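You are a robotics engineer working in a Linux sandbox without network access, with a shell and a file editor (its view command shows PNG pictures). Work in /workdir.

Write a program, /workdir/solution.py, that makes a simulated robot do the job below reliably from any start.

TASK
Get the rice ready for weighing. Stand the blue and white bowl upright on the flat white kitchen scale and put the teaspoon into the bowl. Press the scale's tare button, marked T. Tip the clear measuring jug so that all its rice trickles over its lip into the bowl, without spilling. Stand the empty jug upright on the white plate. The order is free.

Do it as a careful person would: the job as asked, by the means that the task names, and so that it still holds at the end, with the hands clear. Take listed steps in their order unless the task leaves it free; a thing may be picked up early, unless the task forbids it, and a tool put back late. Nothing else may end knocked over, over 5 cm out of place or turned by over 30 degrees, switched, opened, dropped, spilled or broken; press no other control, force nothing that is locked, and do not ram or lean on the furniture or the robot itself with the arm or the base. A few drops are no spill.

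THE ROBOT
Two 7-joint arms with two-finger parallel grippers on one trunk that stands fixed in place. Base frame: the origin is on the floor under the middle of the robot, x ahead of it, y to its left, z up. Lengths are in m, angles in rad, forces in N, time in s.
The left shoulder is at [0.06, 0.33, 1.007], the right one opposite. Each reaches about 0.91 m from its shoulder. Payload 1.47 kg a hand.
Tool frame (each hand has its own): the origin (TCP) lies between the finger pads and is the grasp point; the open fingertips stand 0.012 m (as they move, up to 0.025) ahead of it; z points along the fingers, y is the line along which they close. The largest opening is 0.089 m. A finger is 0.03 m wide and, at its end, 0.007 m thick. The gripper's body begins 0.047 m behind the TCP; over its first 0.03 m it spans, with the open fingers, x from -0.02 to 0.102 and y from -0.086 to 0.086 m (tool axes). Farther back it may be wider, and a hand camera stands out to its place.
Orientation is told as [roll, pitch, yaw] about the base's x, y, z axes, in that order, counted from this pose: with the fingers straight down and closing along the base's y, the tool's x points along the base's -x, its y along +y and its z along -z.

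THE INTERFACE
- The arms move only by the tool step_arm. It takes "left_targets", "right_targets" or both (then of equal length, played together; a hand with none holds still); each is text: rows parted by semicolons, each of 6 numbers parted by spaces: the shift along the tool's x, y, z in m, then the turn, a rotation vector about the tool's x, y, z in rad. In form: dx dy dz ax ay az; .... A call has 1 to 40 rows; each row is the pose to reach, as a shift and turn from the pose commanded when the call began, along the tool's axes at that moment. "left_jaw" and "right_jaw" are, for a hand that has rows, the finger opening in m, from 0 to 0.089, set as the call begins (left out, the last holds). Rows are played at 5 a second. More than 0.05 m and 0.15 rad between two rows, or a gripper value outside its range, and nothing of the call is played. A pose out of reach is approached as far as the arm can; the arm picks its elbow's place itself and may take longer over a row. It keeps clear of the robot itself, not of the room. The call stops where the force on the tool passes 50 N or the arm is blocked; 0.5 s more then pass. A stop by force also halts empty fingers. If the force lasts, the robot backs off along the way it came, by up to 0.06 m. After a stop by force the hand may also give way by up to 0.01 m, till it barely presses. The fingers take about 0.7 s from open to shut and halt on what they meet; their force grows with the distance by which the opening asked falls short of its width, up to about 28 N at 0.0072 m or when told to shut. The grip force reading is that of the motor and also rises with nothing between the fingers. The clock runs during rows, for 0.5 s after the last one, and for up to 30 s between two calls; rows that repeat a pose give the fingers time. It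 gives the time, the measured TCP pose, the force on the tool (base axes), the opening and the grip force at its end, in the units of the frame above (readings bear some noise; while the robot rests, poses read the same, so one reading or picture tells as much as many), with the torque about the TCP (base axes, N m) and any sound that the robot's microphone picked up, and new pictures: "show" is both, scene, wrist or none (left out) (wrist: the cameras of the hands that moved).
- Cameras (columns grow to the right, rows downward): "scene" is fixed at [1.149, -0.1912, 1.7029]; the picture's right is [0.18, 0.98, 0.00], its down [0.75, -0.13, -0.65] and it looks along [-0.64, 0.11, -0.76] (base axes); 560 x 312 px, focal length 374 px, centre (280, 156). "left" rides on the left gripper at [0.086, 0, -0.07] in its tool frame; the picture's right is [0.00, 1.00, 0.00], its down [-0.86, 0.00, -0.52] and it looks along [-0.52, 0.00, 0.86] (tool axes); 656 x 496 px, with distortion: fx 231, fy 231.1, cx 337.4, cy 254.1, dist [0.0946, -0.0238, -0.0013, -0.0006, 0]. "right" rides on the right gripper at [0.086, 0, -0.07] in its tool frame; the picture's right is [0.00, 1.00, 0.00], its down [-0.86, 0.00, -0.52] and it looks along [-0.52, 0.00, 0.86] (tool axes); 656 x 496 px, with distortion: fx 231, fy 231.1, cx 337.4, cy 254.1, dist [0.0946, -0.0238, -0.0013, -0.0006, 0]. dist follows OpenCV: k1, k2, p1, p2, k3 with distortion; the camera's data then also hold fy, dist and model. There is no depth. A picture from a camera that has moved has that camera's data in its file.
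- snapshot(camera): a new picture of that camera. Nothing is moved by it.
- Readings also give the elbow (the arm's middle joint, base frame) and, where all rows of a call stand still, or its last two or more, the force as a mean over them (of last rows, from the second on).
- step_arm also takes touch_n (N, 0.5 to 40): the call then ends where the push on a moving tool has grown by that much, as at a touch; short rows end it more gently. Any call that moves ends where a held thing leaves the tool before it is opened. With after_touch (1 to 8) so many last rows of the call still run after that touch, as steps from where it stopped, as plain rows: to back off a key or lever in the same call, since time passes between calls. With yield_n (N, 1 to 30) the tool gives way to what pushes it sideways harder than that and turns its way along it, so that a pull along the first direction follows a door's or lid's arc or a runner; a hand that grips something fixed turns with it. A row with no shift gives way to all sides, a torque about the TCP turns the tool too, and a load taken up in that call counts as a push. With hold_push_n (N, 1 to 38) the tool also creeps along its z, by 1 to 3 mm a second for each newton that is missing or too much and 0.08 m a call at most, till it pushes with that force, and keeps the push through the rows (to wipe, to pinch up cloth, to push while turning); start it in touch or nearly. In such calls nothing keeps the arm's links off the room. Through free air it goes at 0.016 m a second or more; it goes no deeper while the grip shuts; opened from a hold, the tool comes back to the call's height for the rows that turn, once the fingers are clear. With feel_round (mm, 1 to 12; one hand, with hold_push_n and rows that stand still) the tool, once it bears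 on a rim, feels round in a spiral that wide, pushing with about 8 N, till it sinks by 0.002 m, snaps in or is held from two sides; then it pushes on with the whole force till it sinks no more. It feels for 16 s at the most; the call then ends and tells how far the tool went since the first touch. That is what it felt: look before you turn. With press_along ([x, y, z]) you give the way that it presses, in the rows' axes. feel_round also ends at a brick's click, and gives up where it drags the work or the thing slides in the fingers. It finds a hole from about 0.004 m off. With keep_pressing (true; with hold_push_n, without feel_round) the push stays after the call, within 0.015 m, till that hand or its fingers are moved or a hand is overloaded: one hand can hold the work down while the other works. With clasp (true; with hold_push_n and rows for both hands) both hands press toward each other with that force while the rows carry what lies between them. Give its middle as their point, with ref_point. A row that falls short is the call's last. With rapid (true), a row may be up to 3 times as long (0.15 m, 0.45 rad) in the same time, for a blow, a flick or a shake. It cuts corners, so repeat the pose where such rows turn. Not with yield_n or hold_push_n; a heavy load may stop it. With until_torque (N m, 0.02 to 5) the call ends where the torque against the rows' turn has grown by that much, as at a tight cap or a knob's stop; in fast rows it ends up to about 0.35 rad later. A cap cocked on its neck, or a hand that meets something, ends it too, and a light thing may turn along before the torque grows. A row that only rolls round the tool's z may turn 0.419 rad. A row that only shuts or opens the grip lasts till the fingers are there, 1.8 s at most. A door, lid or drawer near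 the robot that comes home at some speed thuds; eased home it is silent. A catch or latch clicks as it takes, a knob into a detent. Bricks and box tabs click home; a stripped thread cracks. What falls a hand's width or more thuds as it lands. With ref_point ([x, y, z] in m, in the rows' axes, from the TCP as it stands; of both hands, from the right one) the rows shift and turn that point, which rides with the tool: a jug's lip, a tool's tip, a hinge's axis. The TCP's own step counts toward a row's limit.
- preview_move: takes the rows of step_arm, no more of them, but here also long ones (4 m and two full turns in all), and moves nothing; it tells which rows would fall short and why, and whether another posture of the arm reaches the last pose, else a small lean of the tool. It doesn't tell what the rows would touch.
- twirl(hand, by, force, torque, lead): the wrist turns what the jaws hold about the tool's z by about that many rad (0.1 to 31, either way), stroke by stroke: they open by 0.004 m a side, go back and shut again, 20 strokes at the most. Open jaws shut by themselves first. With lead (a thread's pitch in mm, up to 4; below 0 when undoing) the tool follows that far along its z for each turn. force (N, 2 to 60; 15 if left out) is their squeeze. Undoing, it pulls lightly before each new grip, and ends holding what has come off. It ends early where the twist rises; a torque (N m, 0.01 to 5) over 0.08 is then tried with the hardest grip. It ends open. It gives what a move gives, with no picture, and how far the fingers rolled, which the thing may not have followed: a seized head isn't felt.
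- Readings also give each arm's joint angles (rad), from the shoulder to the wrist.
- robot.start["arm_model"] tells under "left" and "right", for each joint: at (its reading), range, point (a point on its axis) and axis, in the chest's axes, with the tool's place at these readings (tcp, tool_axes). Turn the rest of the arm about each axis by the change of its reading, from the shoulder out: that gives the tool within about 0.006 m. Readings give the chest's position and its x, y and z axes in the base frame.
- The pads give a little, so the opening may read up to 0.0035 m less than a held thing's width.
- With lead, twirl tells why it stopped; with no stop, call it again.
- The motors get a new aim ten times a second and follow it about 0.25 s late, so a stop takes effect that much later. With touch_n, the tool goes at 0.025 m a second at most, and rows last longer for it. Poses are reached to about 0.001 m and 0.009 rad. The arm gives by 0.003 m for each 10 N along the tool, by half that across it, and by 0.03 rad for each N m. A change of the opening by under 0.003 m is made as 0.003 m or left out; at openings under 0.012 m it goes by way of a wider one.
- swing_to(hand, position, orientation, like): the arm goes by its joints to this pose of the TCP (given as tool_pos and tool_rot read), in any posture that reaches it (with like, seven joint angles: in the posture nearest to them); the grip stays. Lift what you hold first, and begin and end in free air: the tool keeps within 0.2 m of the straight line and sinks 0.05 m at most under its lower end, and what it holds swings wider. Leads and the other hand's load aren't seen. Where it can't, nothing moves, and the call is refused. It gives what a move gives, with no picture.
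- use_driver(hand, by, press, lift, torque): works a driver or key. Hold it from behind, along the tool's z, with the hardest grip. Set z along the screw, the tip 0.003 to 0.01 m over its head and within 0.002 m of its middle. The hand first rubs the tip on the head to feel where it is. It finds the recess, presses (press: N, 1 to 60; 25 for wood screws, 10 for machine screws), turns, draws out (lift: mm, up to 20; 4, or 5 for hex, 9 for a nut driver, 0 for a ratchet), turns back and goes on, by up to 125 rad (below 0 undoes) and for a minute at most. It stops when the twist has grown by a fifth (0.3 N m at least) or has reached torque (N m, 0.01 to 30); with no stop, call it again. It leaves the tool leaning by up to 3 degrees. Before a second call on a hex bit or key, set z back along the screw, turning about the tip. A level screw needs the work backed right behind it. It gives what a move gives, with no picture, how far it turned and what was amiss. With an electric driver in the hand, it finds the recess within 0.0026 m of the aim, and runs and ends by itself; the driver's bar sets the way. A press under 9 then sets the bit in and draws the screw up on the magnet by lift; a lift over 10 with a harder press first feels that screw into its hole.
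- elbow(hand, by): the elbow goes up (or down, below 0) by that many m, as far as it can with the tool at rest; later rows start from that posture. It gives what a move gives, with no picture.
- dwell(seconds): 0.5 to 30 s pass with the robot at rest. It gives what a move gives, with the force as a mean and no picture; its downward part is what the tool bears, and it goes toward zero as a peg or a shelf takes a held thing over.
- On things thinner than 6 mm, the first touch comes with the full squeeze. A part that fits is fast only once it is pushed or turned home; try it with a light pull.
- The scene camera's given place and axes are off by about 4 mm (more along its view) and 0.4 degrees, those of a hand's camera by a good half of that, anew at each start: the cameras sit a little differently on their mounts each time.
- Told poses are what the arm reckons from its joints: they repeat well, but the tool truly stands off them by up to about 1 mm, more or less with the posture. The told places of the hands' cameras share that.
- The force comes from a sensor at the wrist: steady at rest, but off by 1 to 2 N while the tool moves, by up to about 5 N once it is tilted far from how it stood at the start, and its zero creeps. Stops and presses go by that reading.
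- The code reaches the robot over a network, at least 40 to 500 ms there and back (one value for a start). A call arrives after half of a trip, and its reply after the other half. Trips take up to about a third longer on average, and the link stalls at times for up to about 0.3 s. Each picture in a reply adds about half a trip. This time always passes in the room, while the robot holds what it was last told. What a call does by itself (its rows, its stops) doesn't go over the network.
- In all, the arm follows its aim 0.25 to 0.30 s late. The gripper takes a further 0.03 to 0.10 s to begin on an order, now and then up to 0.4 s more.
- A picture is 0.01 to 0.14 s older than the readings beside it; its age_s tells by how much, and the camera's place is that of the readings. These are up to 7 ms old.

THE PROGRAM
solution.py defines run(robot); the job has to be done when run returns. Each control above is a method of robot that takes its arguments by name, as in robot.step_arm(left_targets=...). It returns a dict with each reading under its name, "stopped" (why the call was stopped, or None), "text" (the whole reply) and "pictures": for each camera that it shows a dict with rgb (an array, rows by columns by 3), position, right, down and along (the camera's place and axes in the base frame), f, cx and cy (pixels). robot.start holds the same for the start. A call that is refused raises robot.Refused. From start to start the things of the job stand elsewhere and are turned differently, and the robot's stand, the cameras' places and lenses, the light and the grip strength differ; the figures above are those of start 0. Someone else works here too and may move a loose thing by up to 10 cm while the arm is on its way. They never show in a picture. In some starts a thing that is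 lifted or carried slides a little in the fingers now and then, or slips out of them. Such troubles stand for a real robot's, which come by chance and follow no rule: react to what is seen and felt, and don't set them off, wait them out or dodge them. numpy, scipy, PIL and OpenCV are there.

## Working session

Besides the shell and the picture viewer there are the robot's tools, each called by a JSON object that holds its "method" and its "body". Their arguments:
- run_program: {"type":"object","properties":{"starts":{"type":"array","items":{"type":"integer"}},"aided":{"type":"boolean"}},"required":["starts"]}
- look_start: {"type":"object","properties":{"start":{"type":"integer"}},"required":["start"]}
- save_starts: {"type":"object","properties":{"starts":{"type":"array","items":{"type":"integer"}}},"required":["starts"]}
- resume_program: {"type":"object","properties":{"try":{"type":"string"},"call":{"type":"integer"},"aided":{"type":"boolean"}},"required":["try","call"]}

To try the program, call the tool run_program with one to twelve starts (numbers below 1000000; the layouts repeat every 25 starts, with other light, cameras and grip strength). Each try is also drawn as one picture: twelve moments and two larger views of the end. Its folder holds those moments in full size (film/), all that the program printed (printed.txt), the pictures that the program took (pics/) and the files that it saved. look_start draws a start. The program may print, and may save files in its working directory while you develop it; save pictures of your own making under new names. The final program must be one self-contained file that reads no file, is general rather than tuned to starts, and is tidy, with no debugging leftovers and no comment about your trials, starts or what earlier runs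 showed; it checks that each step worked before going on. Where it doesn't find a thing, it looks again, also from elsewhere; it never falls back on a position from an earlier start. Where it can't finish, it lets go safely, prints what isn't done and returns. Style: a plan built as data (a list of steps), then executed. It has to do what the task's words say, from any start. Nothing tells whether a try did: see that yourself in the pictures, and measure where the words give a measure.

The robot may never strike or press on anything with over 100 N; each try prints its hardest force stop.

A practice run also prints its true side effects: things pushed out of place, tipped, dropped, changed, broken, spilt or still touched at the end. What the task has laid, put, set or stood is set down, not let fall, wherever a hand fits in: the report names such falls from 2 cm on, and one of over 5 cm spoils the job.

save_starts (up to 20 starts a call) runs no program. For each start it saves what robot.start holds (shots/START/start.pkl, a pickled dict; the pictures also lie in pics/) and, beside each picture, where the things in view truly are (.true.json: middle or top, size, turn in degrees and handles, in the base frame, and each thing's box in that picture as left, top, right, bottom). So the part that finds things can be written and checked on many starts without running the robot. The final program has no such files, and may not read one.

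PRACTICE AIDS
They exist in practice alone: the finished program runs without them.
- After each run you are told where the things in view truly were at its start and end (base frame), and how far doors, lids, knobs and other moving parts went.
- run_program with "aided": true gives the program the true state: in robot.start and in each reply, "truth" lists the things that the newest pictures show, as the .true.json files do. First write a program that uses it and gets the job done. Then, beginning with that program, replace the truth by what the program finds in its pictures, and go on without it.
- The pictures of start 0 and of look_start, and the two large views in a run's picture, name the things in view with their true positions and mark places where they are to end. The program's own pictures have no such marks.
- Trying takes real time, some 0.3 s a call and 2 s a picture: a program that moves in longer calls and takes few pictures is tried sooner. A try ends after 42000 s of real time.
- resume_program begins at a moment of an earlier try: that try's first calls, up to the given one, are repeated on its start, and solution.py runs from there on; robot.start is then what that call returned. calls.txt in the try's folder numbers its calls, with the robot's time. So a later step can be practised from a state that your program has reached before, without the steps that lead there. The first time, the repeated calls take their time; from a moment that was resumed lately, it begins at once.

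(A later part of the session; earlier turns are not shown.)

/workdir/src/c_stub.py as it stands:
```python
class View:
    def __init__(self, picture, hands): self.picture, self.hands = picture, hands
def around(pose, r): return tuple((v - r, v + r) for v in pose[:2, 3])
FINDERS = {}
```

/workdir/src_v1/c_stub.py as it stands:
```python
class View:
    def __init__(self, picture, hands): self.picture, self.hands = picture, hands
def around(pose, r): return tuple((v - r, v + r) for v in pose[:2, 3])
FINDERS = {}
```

{"method": "run_program", "body": {"starts": [0,1,4,5], "aided": true}}

```text
start 0: the program ran to its end; ended at 112 s after 52 calls; force stops 0; side effects: teaspoon on the floor; picture: runs/007_start0/film.png
truly, at the start (base frame, m): cereal bowl middle [0.538, 0.262, 0.794], turned -125.0 degrees; kitchen scale pan top [0.702, 0.02, 0.778], turned 90.0 degrees; teaspoon middle [0.528, -0.198, 0.767], turned 90.0 degrees; kitchen scale tare button middle [0.806, 0.075, 0.779], slid to -0.0 (shut 0.0, open 0.002); measuring jug middle [0.685, -0.2, 0.832], turned 180.0 degrees; side plate middle [0.623, -0.416, 0.77], turned 60.0 degrees
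truly, at the end (base frame, m): cereal bowl middle [0.7, 0.011, 0.812], turned -144.0 degrees; kitchen scale pan top [0.702, 0.02, 0.778], turned 90.0 degrees; teaspoon middle [0.38, 0.209, 0.007], turned 52.0 degrees; kitchen scale tare button middle [0.806, 0.075, 0.779], slid to -0.0 (shut 0.0, open 0.002); measuring jug middle [0.685, -0.2, 0.832], turned 180.0 degrees; side plate middle [0.623, -0.416, 0.77], turned 60.0 degrees; placemat middle [0.77, -0.862, 0.763], its own corners [[0.795, -0.562, 0.762], [0.487, -0.758, 0.762], [0.745, -1.163, 0.764], [1.052, -0.967, 0.764]], 100% lying open; table runner middle [1.047, -0.765, 0.761], its own corners [[1.228, 0.136, 0.762], [0.85, 0.133, 0.762], [0.865, -1.667, 0.762], [1.243, -1.664, 0.762]], 100% lying open
truly, parts that move: kitchen scale tare button slides from 0 (shut) to 2 (open) mm: -0 at the start, -0 to -0 on the way, -0 at the end
put the teaspoon into the bowl: stopped in row 10 (right hand): the held thing left the tool; the commanded pose is now the measured one
put the teaspoon into the bowl: no hand can get at the spoon
put the teaspoon into the bowl: no hand can get at the spoon
put the teaspoon into the bowl: no hand can get at the spoon
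put the teaspoon into the bowl: no hand can get at the spoon
Not done: put the teaspoon into the bowl
Not done: press the tare button
Not done: pour the rice into the bowl
Not done: stand the jug on the plate
Not done: take the hands clear

start 1: the program ran to its end; ended at 193 s after 101 calls; force stops 0; side effects: none; picture: runs/007_start1/film.png
truly, at the start (base frame, m): cereal bowl middle [0.62, 0.404, 0.794], turned -91.0 degrees; kitchen scale pan top [0.652, 0.07, 0.778], turned 90.0 degrees; teaspoon middle [0.454, 0.229, 0.767], turned -106.0 degrees; kitchen scale tare button middle [0.756, 0.125, 0.779], slid to -0.0 (shut 0.0, open 0.002); measuring jug middle [0.667, -0.124, 0.832], turned 158.0 degrees; side plate middle [0.679, -0.38, 0.77], turned -88.0 degrees
truly, at the end (base frame, m): cereal bowl middle [0.651, 0.061, 0.812], turned -123.0 degrees; kitchen scale pan top [0.652, 0.07, 0.778], turned 90.0 degrees; teaspoon middle [0.662, 0.037, 0.824], turned 120.0 degrees; kitchen scale tare button middle [0.756, 0.125, 0.779], slid to -0.0 (shut 0.0, open 0.002); measuring jug middle [0.683, -0.372, 0.839], turned 150.0 degrees; side plate middle [0.679, -0.38, 0.77], turned -88.0 degrees
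truly, parts that move: kitchen scale tare button slides from 0 (shut) to 2 (open) mm: -0 at the start, -0 to 2 on the way, -0 at the end

start 4: the program ran to its end; ended at 233 s after 123 calls; force stops 0; side effects: none; picture: runs/007_start4/film.png
truly, at the start (base frame, m): cereal bowl middle [0.507, 0.409, 0.794], turned -37.0 degrees; kitchen scale pan top [0.602, 0.02, 0.778], turned 90.0 degrees; teaspoon middle [0.401, -0.014, 0.767], turned 56.0 degrees; kitchen scale tare button middle [0.706, 0.075, 0.779], slid to -0.0 (shut 0.0, open 0.002); measuring jug middle [0.624, -0.182, 0.832], turned -137.0 degrees; side plate middle [0.566, -0.448, 0.77], turned 83.0 degrees; kitchen scale middle [0.62, 0.02, 0.769], turned 90.0 degrees
truly, at the end (base frame, m): cereal bowl middle [0.606, 0.021, 0.812], turned -76.0 degrees; kitchen scale pan top [0.602, 0.02, 0.778], turned 90.0 degrees; teaspoon middle [0.623, 0.001, 0.825], turned 117.0 degrees; kitchen scale tare button middle [0.706, 0.075, 0.779], slid to -0.0 (shut 0.0, open 0.002); measuring jug middle [0.624, -0.182, 0.832], turned -137.0 degrees; side plate middle [0.566, -0.448, 0.77], turned 83.0 degrees; kitchen scale middle [0.62, 0.02, 0.769], turned 90.0 degrees
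truly, parts that move: kitchen scale tare button slides from 0 (shut) to 2 (open) mm: -0 at the start, -0 to 2 on the way, -0 at the end
put the teaspoon into the bowl: the spoon is not in the fingers
pour the rice into the bowl: the jug is no longer where it was seen
pour the rice into the bowl: the jug is no longer where it was seen
pour the rice into the bowl: the jug is no longer where it was seen
pour the rice into the bowl: the jug is no longer where it was seen
pour the rice into the bowl: the jug is no longer where it was seen
Not done: pour the rice into the bowl
Not done: stand the jug on the plate
Not done: take the hands clear

start 5: the program ran to its end; ended at 200 s after 111 calls; force stops 0; side effects: none; picture: runs/007_start5/film.png
truly, at the start (base frame, m): cereal bowl middle [0.632, 0.49, 0.794], turned -4.0 degrees; kitchen scale pan top [0.702, 0.12, 0.778], turned 90.0 degrees; teaspoon middle [0.518, 0.231, 0.767], turned 93.0 degrees; kitchen scale tare button middle [0.806, 0.175, 0.779], slid to -0.0 (shut 0.0, open 0.002); measuring jug middle [0.554, -0.093, 0.832], turned -12.0 degrees; side plate middle [0.598, -0.323, 0.77], turned 177.0 degrees
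truly, at the end (base frame, m): cereal bowl middle [0.704, 0.121, 0.812], turned -38.0 degrees; kitchen scale pan top [0.702, 0.12, 0.778], turned 90.0 degrees; teaspoon middle [0.725, 0.1, 0.825], turned 136.0 degrees; kitchen scale tare button middle [0.806, 0.175, 0.779], slid to -0.0 (shut 0.0, open 0.002); measuring jug middle [0.554, -0.093, 0.832], turned -12.0 degrees; side plate middle [0.598, -0.323, 0.77], turned 177.0 degrees; kitchen scale middle [0.72, 0.12, 0.769], turned 90.0 degrees
truly, parts that move: kitchen scale tare button slides from 0 (shut) to 2 (open) mm: -0 at the start, -0 to 2 on the way, -0 at the end
pour the rice into the bowl: the jug is no longer where it was seen
pour the rice into the bowl: the jug is no longer where it was seen
pour the rice into the bowl: the jug is no longer where it was seen
pour the rice into the bowl: the jug is no longer where it was seen
pour the rice into the bowl: the jug is no longer where it was seen
Not done: pour the rice into the bowl
Not done: stand the jug on the plate
Not done: take the hands clear
```

```bash
cd /workdir; ls; ls runs | tail -30; wc -l src/*; cat build.sh
```

```text
build.sh
dev.py
ev.py
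exlib.py
geo.py
lg.py
mont.py
ov.py
pics
plantest.py
runs
shots
solution.py
src
src_v1
start0
t1.py
t2.py
t3.py
tab.py
v
003_start2
004_start8
005_start27
006_start10
006_start16
006_start3
006_start7
007_start0
007_start1
007_start4
007_start5
  137 src/a_head.py
  174 src/b_arm.py
  187 src/c_eyes.py
    5 src/c_stub.py
  547 src/d_job.py
   78 src/z_dev.py
 1128 total
#!/bin/sh
# build.sh truth|dev|final
cd /workdir
case $1 in
truth) cat src/a_head.py src/b_arm.py src/c_stub.py src/d_job.py src/z_dev.py > solution.py;;
dev) cat src/a_head.py src/b_arm.py src/c_eyes.py src/d_job.py src/z_dev.py > solution.py;;
final) cat src/a_head.py src/b_arm.py src/c_eyes.py src/d_job.py > solution.py;;
esac
if [ -f src/c_eyes.py ]; then cat src/a_head.py src/b_arm.py src/c_eyes.py src/d_job.py src/z_dev.py > dev.py; else cp solution.py dev.py; fi
```

```bash
cd /workdir; cat src/a_head.py src/b_arm.py
```

```text
"""Get the rice ready for weighing.

The hand cameras find the things by their outlines.  The bowl is stood on the
scale, the teaspoon is laid in it, the tare button is pressed, the jug is taken
by its handle and emptied by a roll of the wrist, and then stood on the plate.
PLAN, at the end of the file, lists these steps, each with its check.

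Poses are 4 x 4 matrices in the base frame.  A thing's frame lies under its
middle, at its foot; x points to the jug's lip, the spoon's head and the
scale's display.
"""
from collections import Counter, namedtuple
from functools import partial
from itertools import product

import cv2
import numpy as np
from numpy.linalg import inv, norm
from scipy.spatial.transform import Rotation

DEG = np.pi / 180
X, Y, Z = np.eye(3)

# The table, and the sizes of the things (m).
TABLE = 0.76
EVERYWHERE = ((0.28, 0.90), (-0.66, 0.72), (-np.pi, np.pi))
TRAVEL_HEIGHT = TABLE + 0.26
BOWL_RADIUS, BOWL_HEIGHT = 0.075, 0.068
PLATE_RADIUS, PLATE_HEIGHT, PLATE_FLOOR = 0.0995, 0.02, 0.0065
SCALE_HALF, SCALE_HEIGHT = (0.11, 0.085), 0.018
PAN, BUTTON, DISPLAY = (-0.018, 0, 0.018), (0.086, 0.055, 0.021), (0.086, -0.005, 0.018)
JUG_RADIUS, JUG_FOOT_RADIUS, JUG_HEIGHT = 0.06, 0.05, 0.145
JUG_LIP, JUG_HANDLE = (0.072, 0, 0.14), (-0.095, 0, 0.085)


class Trouble(Exception):
    """A step did not go as planned."""


# ---------------------------------------------------------------- geometry

def shift(x=0.0, y=0.0, z=0.0):
    pose = np.eye(4)
    pose[:3, 3] = x, y, z
    return pose


def turn(axis, angle=1.0):
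    pose = np.eye(4)
    pose[:3, :3] = cv2.Rodrigues(np.asarray(axis, float) * angle)[0]
    return pose


def aim(azimuth, dip):
    """The tool pointing along an azimuth and dipped below level, camera on top."""
    return turn(Z, azimuth) @ turn(Y, np.pi / 2 + dip) @ turn(Z, np.pi)


def place_of(pose, point=(0, 0, 0)):
    return np.asarray(point, float) @ pose[:3, :3].T + pose[:3, 3]


def heading(pose):
    return np.arctan2(pose[1, 0], pose[0, 0])


def wrap(angle):
    return (angle + np.pi) % (2 * np.pi) - np.pi


def raised(pose, by):
    return shift(z=by) @ pose


def at_least(pose, height):
    return raised(pose, max(0.0, height - pose[2, 3]))


def apart(a, b):
    """Level distance between two poses."""
    return norm(a[:2, 3] - b[:2, 3])


def difference(a, b):
    """The shift and the rotation vector, in base axes, that lead from a to b."""
    return b[:3, 3] - a[:3, 3], Rotation.from_matrix(b[:3, :3] @ a[:3, :3].T).as_rotvec()


def subdivide(path, length, angle, ease=1):
    """Poses along a path, at most a length and an angle apart, closer at both ends."""
    legs = [difference(a, b) for a, b in zip(path, path[1:])]
    marks = np.cumsum([0] + [max(norm(s) / length, norm(r) / angle, 1e-6) for s, r in legs])
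    count = np.arange(1, int(np.ceil(marks[-1])) + ease)
    strides = np.minimum(ease, np.minimum(count, count[::-1]))
    poses = []
    for mark in np.cumsum(strides) / strides.sum() * marks[-1]:
        leg = min(np.searchsorted(marks, mark, "right"), len(legs)) - 1
        part = (mark - marks[leg]) / (marks[leg + 1] - marks[leg])
        pose = turn(legs[leg][1], part) @ path[leg]
        pose[:3, 3] = path[leg][:3, 3] + part * legs[leg][0]
        poses.append(pose)
    return poses


def hand_balls(opening):
    """Balls (x, y, z, radius; tool frame) that cover fingers, gripper, wrist and camera."""
    half = opening / 2
    side = [(0.009, half + 0.003, 0.016, 0.006), (-0.009, half + 0.003, 0.016, 0.006),
            (0.008, half + 0.005, 0.003, 0.009), (-0.008, half + 0.005, 0.003, 0.009),
            (0, half + 0.008, -0.012, 0.016), (0, half + 0.018, -0.028, 0.016),
            (0, half + 0.03, -0.048, 0.018), (0, 0.03, -0.068, 0.02), (0, 0.02, -0.1, 0.042)]
    middle = [(0, 0, -0.15, 0.05), (0, 0, -0.2, 0.05), (0, 0, -0.25, 0.06), (-0.05, 0, -0.12, 0.03)]
    camera = [(0.055, 0, -0.078, 0.012), (0.088, 0, -0.072, 0.024)]
    return np.array(side + [(x, -y, z, r) for x, y, z, r in side] + middle + camera)


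# Each thing as upright posts (x, y, height, radius) in its own frame.
POSTS = {
    "bowl": [(0, 0, BOWL_HEIGHT, BOWL_RADIUS)],
    "plate": [(0, 0, PLATE_HEIGHT, PLATE_RADIUS)],
    "jug": [(0, 0, JUG_HEIGHT, JUG_RADIUS), (0.045, 0, JUG_HEIGHT, 0.028),
            (-0.072, 0, 0.138, 0.013), (-0.091, 0, 0.135, 0.013)],
    "scale": [(x, y, SCALE_HEIGHT, 0.025)
              for x in np.linspace(-0.085, 0.085, 7) for y in np.linspace(-0.06, 0.06, 5)],
    "spoon": [(x, 0, 0.014, 0.008) for x in np.linspace(-0.065, 0.065, 9)],
}


def clearance(poses, balls, posts):
    """The least distance between balls that ride on the poses and upright posts."""
    centres = np.array([place_of(pose, balls[:, :3]) for pose in poses])[:, :, None]
    beside = norm(centres[..., :2] - posts[:, :2], axis=-1) - posts[:, 3]
    above = centres[..., 2] - posts[:, 2]
    distance = np.where((beside > 0) & (above > 0), np.hypot(beside, above), np.maximum(beside, above))
    return (distance - balls[:, 3, None]).min()


# -------------------------------------------------------------------- arms

FINGERS_DOWN = np.diag([-1.0, 1.0, -1.0])
CAMERA_ON_TOOL, CAMERA_DIP = (0.086, 0, -0.07), 31.2 * DEG
ROWS_PER_SECOND, ROWS_PER_CALL = 5, 40
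WIDE_OPEN = 0.089
STRAIGHTEST_ELBOW = 0.62
ARM_LENGTH, WRIST_BEHIND, WRIST_OFFSET = 0.642, 0.247, 0.076

# Joints 2 to 7 in the two postures that are used: hand from above, hand from the side.
FROM_ABOVE = (0.0, 0.0, 2.1, 0.0, 0.8, 0.0)
FROM_THE_SIDE = (0.3, 0.0, 2.0, 1.3, 1.3, -2.3)


class Arm:
    """One arm: its readings, its kinematics and its moves."""

    def __init__(self, robot, side, readings):
        self.robot, self.side, self.readings = robot, side, readings
        model = robot.start["arm_model"][side]
        chest = shift(*robot.start["chest position"])
        chest[:3, :3] = np.transpose(robot.start["chest axes"])
        tool = shift(*model["tcp"])
        tool[:3, :3] = Rotation.from_matrix(np.transpose(model["tool_axes"])).as_matrix()
        self.model_tool, self.model_joints = chest @ tool, np.array(model["at"])
        self.pivots = place_of(chest, model["point"])
        self.axes = np.array(model["axis"]) @ chest[:3, :3].T
        self.axes /= norm(self.axes, axis=1, keepdims=True)
        self.low, self.high = np.array(model["range"]).T
        self.low[3] = STRAIGHTEST_ELBOW
        self.camera = None

    @property
    def pose(self):
        pose = shift(*self.readings[self.side + "_tool_pos"])
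        angles = self.readings[self.side + "_tool_rot"]
        pose[:3, :3] = Rotation.from_euler("xyz", angles).as_matrix() @ FINGERS_DOWN
        return pose

    @property
    def joints(self):
        return np.array(self.readings[self.side + "_joint angles"])

    @property
    def gap(self):
        return self.readings[self.side + "_finger_gap"]

    @property
    def upward_force(self):
        return self.readings[self.side + "_ft_force"][2]

    def bearing(self, pose):
        """The azimuth of a pose as seen from the shoulder."""
        x, y = pose[:2, 3] - self.pivots[0, :2]
        return np.arctan2(y, x)

    def twist(self, pose):
        """How far the camera's side of a hanging hand is turned from facing outward."""
        return wrap(heading(pose) - self.bearing(pose))

    def may_reach(self, pose):
        """A quick test: whether the wrist would lie within the arm's length."""
        x, y, z = place_of(inv(pose), self.pivots[0])
        return np.hypot(np.hypot(x, y) - WRIST_OFFSET, z + WRIST_BEHIND) < ARM_LENGTH

    def forward(self, joints):
        """The tool's pose and its Jacobian."""
        pose, axes, pivots = np.eye(4), [], []
        for axis, pivot, angle in zip(self.axes, self.pivots, joints - self.model_joints):
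            axes.append(pose[:3, :3] @ axis)
            pivots.append(place_of(pose, pivot))
            link = turn(axis, angle)
            link[:3, 3] = pivot - link[:3, :3] @ pivot
            pose = pose @ link
        pose = pose @ self.model_tool
        return pose, np.hstack([np.cross(axes, pose[:3, 3] - np.array(pivots)), axes]).T

    def solve(self, target, joints, elbow_up=False):
        """Joint angles near the given ones that reach the target, or None."""
        joints = np.array(joints, float)
        for _ in range(40):
            pose, jacobian = self.forward(joints)
            error = np.concatenate(difference(pose, target))
            if norm(error) < 1e-3:
                return joints
            if elbow_up:
                jacobian[:, 2] = 0
            step = jacobian.T @ np.linalg.solve(jacobian @ jacobian.T + 2e-4 * np.eye(6), error)
            joints += step * min(1.0, 0.4 / np.abs(step).max())
        return None

    def posture(self, target, style=FROM_ABOVE):
        """Joint angles, with the elbow up, that reach the target, or None."""
        seed = np.array([self.bearing(target) * self.axes[0, 2], *style])
        pose, jacobian = self.forward(seed)
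        seed[6] += difference(pose, target)[1] @ jacobian[3:, 6]
        joints = self.solve(target, seed, elbow_up=True)
        if joints is not None:
            joints[6] = wrap(joints[6])
        return joints

    def leeway(self, path, joints):
        """How far (rad) the joints stay from their ends, and the wrist from straight, on a path."""
        least = np.inf
        for pose in [path[0]] + subdivide([path[0], *path], 0.06, 0.3):
            joints = None if joints is None else self.solve(pose, joints)
            if joints is None:
                return -np.inf
            least = min(least, *(joints - self.low), *(self.high - joints), abs(joints[5]) + 0.06)
            if least < 0:
                break
        return least

    def call(self, control, **arguments):
        try:
            reply = getattr(self.robot, control)(**arguments)
        except self.robot.Refused as refusal:
            raise Trouble(f"{control} was refused: {refusal}") from refusal
        self.readings.update(reply)
        return reply

    def play(self, origin, poses, jaw=None, **options):
        """One step_arm call through poses, counted from the origin."""
        rows = [np.concatenate(difference(np.eye(4), inv(origin) @ pose)) for pose in poses]
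        options[self.side + "_targets"] = "; ".join(" ".join(f"{v:.5f}" for v in row) for row in rows)
        if jaw is not None:
            options[self.side + "_jaw"] = jaw
        return self.call("step_arm", **options)

    def move(self, *path, speed=0.18, spin=0.65, jaw=None):
        """Follow a path in straight lines; it is trouble not to arrive."""
        poses = [self.pose]
        poses += subdivide([self.pose, *path], speed / ROWS_PER_SECOND, spin / ROWS_PER_SECOND, ease=3)
        count = min(ROWS_PER_CALL, int(3.0 * ROWS_PER_SECOND / spin))
        for first in range(0, len(poses) - 1, count):
            stopped = self.play(poses[first], poses[first + 1:first + 1 + count], jaw)["stopped"]
            if stopped:
                raise Trouble(stopped)
        off, askew = difference(self.pose, path[-1])
        if norm(off) > 0.01 or norm(askew) > 0.08:
            raise Trouble(f"the {self.side} hand fell short of its pose")

    def feel(self, *path, force):
        """Follow a short path slowly; tell whether something was touched on the way."""
        poses = subdivide([self.pose, *path], 0.005, 0.05)[:ROWS_PER_CALL]
        return bool(self.play(self.pose, poses, touch_n=force)["stopped"])

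    def set_jaw(self, opening):
        self.play(self.pose, [self.pose] * 3, opening)

    def wait(self, seconds):
        self.call("dwell", seconds=seconds)

    def rise(self):
        """Go up to the height of travel, drawing the hand in if the arm is too short for that."""
        if self.pose[2, 3] < TRAVEL_HEIGHT - 0.01:
            inward = -place_of(turn(Z, self.bearing(self.pose)), X)
            targets = [shift(*inward * by) @ at_least(self.pose, TRAVEL_HEIGHT) for by in np.arange(0, 0.1, 0.015)]
            self.move(next((t for t in targets if self.leeway([self.pose, t], self.joints) > 0), targets[2]))

    def travel(self, target, style=FROM_ABOVE):
        """Take the empty hand to a pose, passing high over the things with its fingers open."""
        self.rise()
        if self.gap < WIDE_OPEN - 0.004:
            self.set_jaw(WIDE_OPEN)
        joints = self.posture(target, style)
        if joints is None:
            raise Trouble(f"a pose is out of the {self.side} hand's reach")
        if np.abs(joints - self.joints).max() > 0.02:
            angles = Rotation.from_matrix(target[:3, :3] @ FINGERS_DOWN).as_euler("xyz")
            self.call("swing_to", hand=self.side, position=target[:3, 3].tolist(),
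                      orientation=angles.tolist(), like=np.clip(joints, self.low, self.high).tolist())
```

```bash
cd /workdir; cat src/c_eyes.py
```

```text
# -------------------------------------------------------------------- eyes

class View:
    """A picture as maps of cues, less what the given balls hide."""

    def __init__(self, picture, origin, balls=()):
        self.origin = np.float32(origin)
        self.axes = np.float32([picture["right"], picture["down"], picture["along"]])
        self.lens = np.diag([picture["f"], picture.get("fy", picture["f"]), 1.0])
        self.lens[:2, 2] = picture["cx"], picture["cy"]
        self.distortion = np.array(picture.get("dist", np.zeros(5)))
        rgb = cv2.GaussianBlur(np.float32(picture["rgb"]), (0, 0), 0.6)
        light = np.log(rgb + 12)
        white = light.min(axis=2)
        cool = light[..., 2] - light[..., 0]
        cool -= np.median(cool[white >= np.percentile(white, 92)])
        grain = np.sqrt(np.abs(cv2.cornerMinEigenVal(rgb.mean(axis=2), 5)))
        grain *= np.exp(-np.square(cv2.blur(cool, (5, 5)) / 0.4))
        grain = cv2.morphologyEx(grain, cv2.MORPH_OPEN, np.ones((11, 11)))
        self.cues = {"white": white, "dark": -light.max(axis=2), "pale": light[..., 2].copy(),
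                     "not wood": np.minimum(cool, 0), "grainy": np.log(grain + 1)}
        self.hidden = self.hidden_by(balls, white.shape)

    def hidden_by(self, balls, shape):
        grid = np.float32(np.dstack(np.meshgrid(np.arange(2, shape[1], 4), np.arange(2, shape[0], 4))))
        rays = cv2.undistortPoints(grid.reshape(-1, 1, 2), self.lens, self.distortion)[:, 0]
        rays = np.column_stack([rays, np.ones(len(rays))]) @ self.axes
        rays /= norm(rays, axis=1, keepdims=True)
        hidden = np.zeros(len(rays), bool)
        for *centre, radius in balls:
            toward = centre - self.origin
            if norm(toward) > 0.04:
                hidden |= rays @ toward > np.sqrt(max(0.0, toward @ toward - (radius + 0.0035) ** 2))
        return cv2.resize(np.uint8(hidden).reshape(grid.shape[:2]), shape[::-1]) > 0

    def sample(self, cue, points, blur=0.0):
        """A cue's values at points (rows, columns, 3) of the room; NaN where they don't show."""
        x, y, depth = np.moveaxis((np.float32(points) - self.origin) @ self.axes.T, -1, 0)
        depth = np.maximum(depth, 0.01)
        x, y = x / depth, y / depth
        k1, k2, p1, p2, k3 = self.distortion.tolist()
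        r2 = np.minimum(x * x + y * y, 4.0)
        gain = 1 + r2 * (k1 + r2 * (k2 + r2 * k3)) + 2 * (p1 * y + p2 * x)
        (fx, _, cx), (_, fy, cy), _ = self.lens.tolist()
        image = cv2.GaussianBlur(self.cues[cue], (0, 0), max(0.1, blur * fx / (self.origin[2] - TABLE)))
        image[self.hidden] = np.nan
        return cv2.remap(image, cx + fx * (x * gain + p2 * r2), cy + fy * (y * gain + p1 * r2),
                         cv2.INTER_LINEAR, borderValue=np.nan)


# A piece of a thing's outline: just inside its points the cue is higher than just outside, by
# about the contrast or more.  One looks no deeper inside than depth, and no nearer than margin.
Edge = namedtuple("Edge", "cue contrast points normals depth margin either_way", defaults=(1.0, 0.0, False))


def outline(discs, height, count):
    """Points and outward normals, evenly spread round the hull of level discs (x, y, radius)."""
    angles = np.linspace(0, 2 * np.pi, 721)
    normals = np.column_stack([np.cos(angles), np.sin(angles), 0 * angles])
    discs = np.array(discs, float)
    outermost = discs[np.argmax(normals[:, :2] @ discs[:, :2].T + discs[:, 2], axis=1)]
    points = outermost * (1, 1, 0) + outermost[:, 2:] * normals + height * Z
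    run = np.cumsum(norm(np.diff(points, axis=0, prepend=points[:1]), axis=1))
    marks = (np.arange(count) + 0.5) / count * run[-1]
    return np.array([np.transpose([np.interp(marks, run, row) for row in rows.T]) for rows in (points, normals)])


def straight(start, end, normal, count):
    """Points and outward normals along a straight edge."""
    return np.array([np.linspace(start, end, count), [normal] * count])


def both_sides(*pieces):
    """Pieces of an outline on the left side, then their mirror images."""
    return np.hstack([*pieces, *(piece * (1, -1, 1) for piece in pieces)])


def spoon_edges(cue, pose=np.eye(4)):
    head = outline([(0.031, 0, 0.008), (0.042, 0, 0.0145), (0.058, 0, 0.009)], 0.009, 14)
    handle = both_sides(straight((-0.066, 0.0045, 0.005), (0.012, 0.003, 0.008), Y, 9))
    return [Edge(cue, 0.12, place_of(pose, points), normals @ pose[:3, :3].T, depth)
            for part, depth in ((head, 0.008), (handle, 0.003)) for points, normals in np.split(part, 2, axis=1)]


OPEN_FINGERS = both_sides(straight((0.0135, 0.0475, 0.0124), (0.0135, 0.0505, 0.0124), Z, 6),
                          straight((0.011, 0.0452, 0.0124), (-0.011, 0.0452, 0.0124), -Y, 8),
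                          straight((-0.015, 0.0452, 0.008), (-0.015, 0.0452, -0.025), -Y, 8),
                          straight((0.015, 0.052, 0.006), (0.015, 0.0532, -0.025), Y, 12))
SCALE_OUTLINE = outline([(x, y, 0.014) for x in (-0.095, 0.095) for y in (-0.07, 0.07)], SCALE_HEIGHT, 40)
JUG_RIM = outline([(0, 0, JUG_RADIUS - 0.0005), (0.056, 0, 0.016)], JUG_HEIGHT - 0.001, 48)
HANDLE_OUTLINE = np.hstack([both_sides(straight((-0.066, 0.0105, 0.132), (-0.088, 0.0105, 0.131), Y, 6)),
                            straight((-0.1, 0, 0.11), (-0.0975, 0, 0.03), -X, 6),
                            straight((-0.091, 0, 0.11), (-0.0885, 0, 0.03), X, 6)])
JUG_EDGES = [Edge("pale", 0.06, *JUG_RIM, either_way=True), Edge("pale", 0.06, *HANDLE_OUTLINE, depth=0.005)]
RICE_EDGE = Edge("grainy", 0.3, *outline([(0, 0, 0.051)], 0.025, 24), margin=0.015)

# How a thing looks: its edges, whether its turn matters, and the score from which it counts as seen.
Look = namedtuple("Look", "edges turns enough")
LOOKS = {
    "plate": Look([Edge("white", 0.2, *outline([(0, 0, PLATE_RADIUS)], PLATE_HEIGHT, 40))], False, 0.4),
    "bowl": Look([Edge("white", 0.1, *outline([(0, 0, BOWL_RADIUS - 0.001)], BOWL_HEIGHT, 40))], False, 0.4),
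    "scale": Look([Edge("white", 0.2, *SCALE_OUTLINE),
                   Edge("dark", 0.3, *outline([(*BUTTON[:2], 0.009)], BUTTON[2], 8), depth=0.004)], True, 0.3),
    "spoon": Look(spoon_edges("not wood"), True, 0.3),
    "rice": Look([RICE_EDGE], False, 0.3),
    "jug": Look([*JUG_EDGES, RICE_EDGE], True, 0.3),
    "empty jug": Look(JUG_EDGES, True, 0.3),
}


def camera_on_tool(picture, tool):
    """Where a camera truly sits on its hand, told by where the open fingers show."""
    view = View(picture, place_of(tool, CAMERA_ON_TOOL))
    points, normals = OPEN_FINGERS
    probes = np.vstack([points - 0.001 * normals, points + 0.001 * normals])
    offset = np.zeros(3)
    for stride in (0.001, 0.00025):
        trials = offset + stride * np.array(list(product(range(-8, 9), repeat=3)))
        steps = np.subtract(*np.split(view.sample("dark", place_of(tool, probes - trials[:, None])), 2, axis=1))
        offset = trials[np.argmax(np.nansum(steps / (np.abs(steps) + 0.5), axis=1))]
    return CAMERA_ON_TOOL + offset


def edge_scores(views, edge, trials, heights, reach):
    """How well an edge shows, from -1 to 1, for each trial pose (x, y, turn)."""
    inward, outward = np.maximum([min(reach, edge.depth), reach], edge.margin)
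    offsets = [-inward * edge.normals, outward * edge.normals]
    if edge.either_way:
        offsets += [np.cross(Z, offset) for offset in offsets]
    x, y, angle = np.float32(trials.T[..., None])
    px, py, pz = np.float32(np.vstack(edge.points + offsets).T)
    cos, sin = np.cos(angle), np.sin(angle)
    points = np.dstack([x + cos * px - sin * py, y + sin * px + cos * py, np.float32(heights)[:, None] + pz])
    values = np.array([view.sample(edge.cue, points, 0.5 * reach - 0.001) for view in views])
    values = values.reshape(len(views), len(trials), len(offsets), -1)
    steps = values[:, :, 0::2] - values[:, :, 1::2]
    votes = steps / (np.abs(steps) + edge.contrast)
    votes = np.abs(votes[:, :, 0]) - np.abs(votes[:, :, 1]) if edge.either_way else votes[:, :, 0]
    shown = np.isfinite(votes).sum(axis=0)
    votes = np.nansum(votes, axis=0) / np.maximum(shown, 1)
    return votes.sum(axis=1) / np.maximum((shown > 0).sum(axis=1), 0.6 * len(edge.points))


def scores(views, look, trials, floor, reach):
    """How well a thing shows in each trial pose; a weak edge counts more than a strong one."""
    parts = np.hstack([[edge_scores(views, edge, batch, floor(batch), reach) for edge in look.edges]
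                       for batch in np.array_split(trials, len(trials) // 8000 + 1)])
    return (parts.mean(axis=0) + parts.min(axis=0)) / 2


def match(views, look, spans, floor):
    """The score and the pose at which a thing shows best, searched from coarse to fine.

    The spans bound x, y and the turn; floor gives the height at which trial poses stand.
    """
    stride = np.array([0.008, 0.008, 0.008 / 0.07])
    xs, ys, turns = [np.arange(low, high + step, step) for (low, high), step in zip(spans, stride)]
    trials = np.stack(np.meshgrid(xs, ys, turns if look.turns else [0.0]), axis=-1).reshape(-1, 3)
    neighbours = np.array(list(product((-1, 0, 1), (-1, 0, 1), (-1, 0, 1) if look.turns else (0,))))
    for reach, kept in ((0.007, 400), (0.004, 100), (0.0025, 20), (0.002, 8), (0.002, 1)):
        marks = scores(views, look, trials, floor, reach)
        best = trials[np.argsort(-marks)[:kept]]
        stride /= 2
        trials = np.unique((best[:, None] + neighbours * stride).reshape(-1, 3).round(6), axis=0)
    x, y, angle = best[0]
    return marks.max(), shift(x, y, floor(best)[0]) @ turn(Z, angle)


def around(pose, distance, angle=np.pi):
    """Spans of x, y and turn round a pose."""
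    middle = np.array([*pose[:2, 3], heading(pose)])
    return np.transpose([middle - (distance, distance, angle), middle + (distance, distance, angle)])


def spoon_bearing(view, bowl):
    """Which way the dark streak of a spoon points in the white bowl; None if there is none."""
    x, y = np.meshgrid(*[np.arange(-0.07, 0.07, 0.001)] * 2)
    dark = view.sample("dark", np.dstack([x, y, np.full_like(x, 0.05)]) + bowl[:3, 3])
    dark[np.isnan(dark)] = -9
    streak = cv2.morphologyEx(dark, cv2.MORPH_TOPHAT, np.ones((13, 13))) > 0.15
    streak &= np.hypot(x, y) < 0.057
    if streak.sum() < 220:
        return None
    handle = (x + 1j * y)[streak]
    return np.angle(np.sum(handle * np.abs(handle) ** 3))
```

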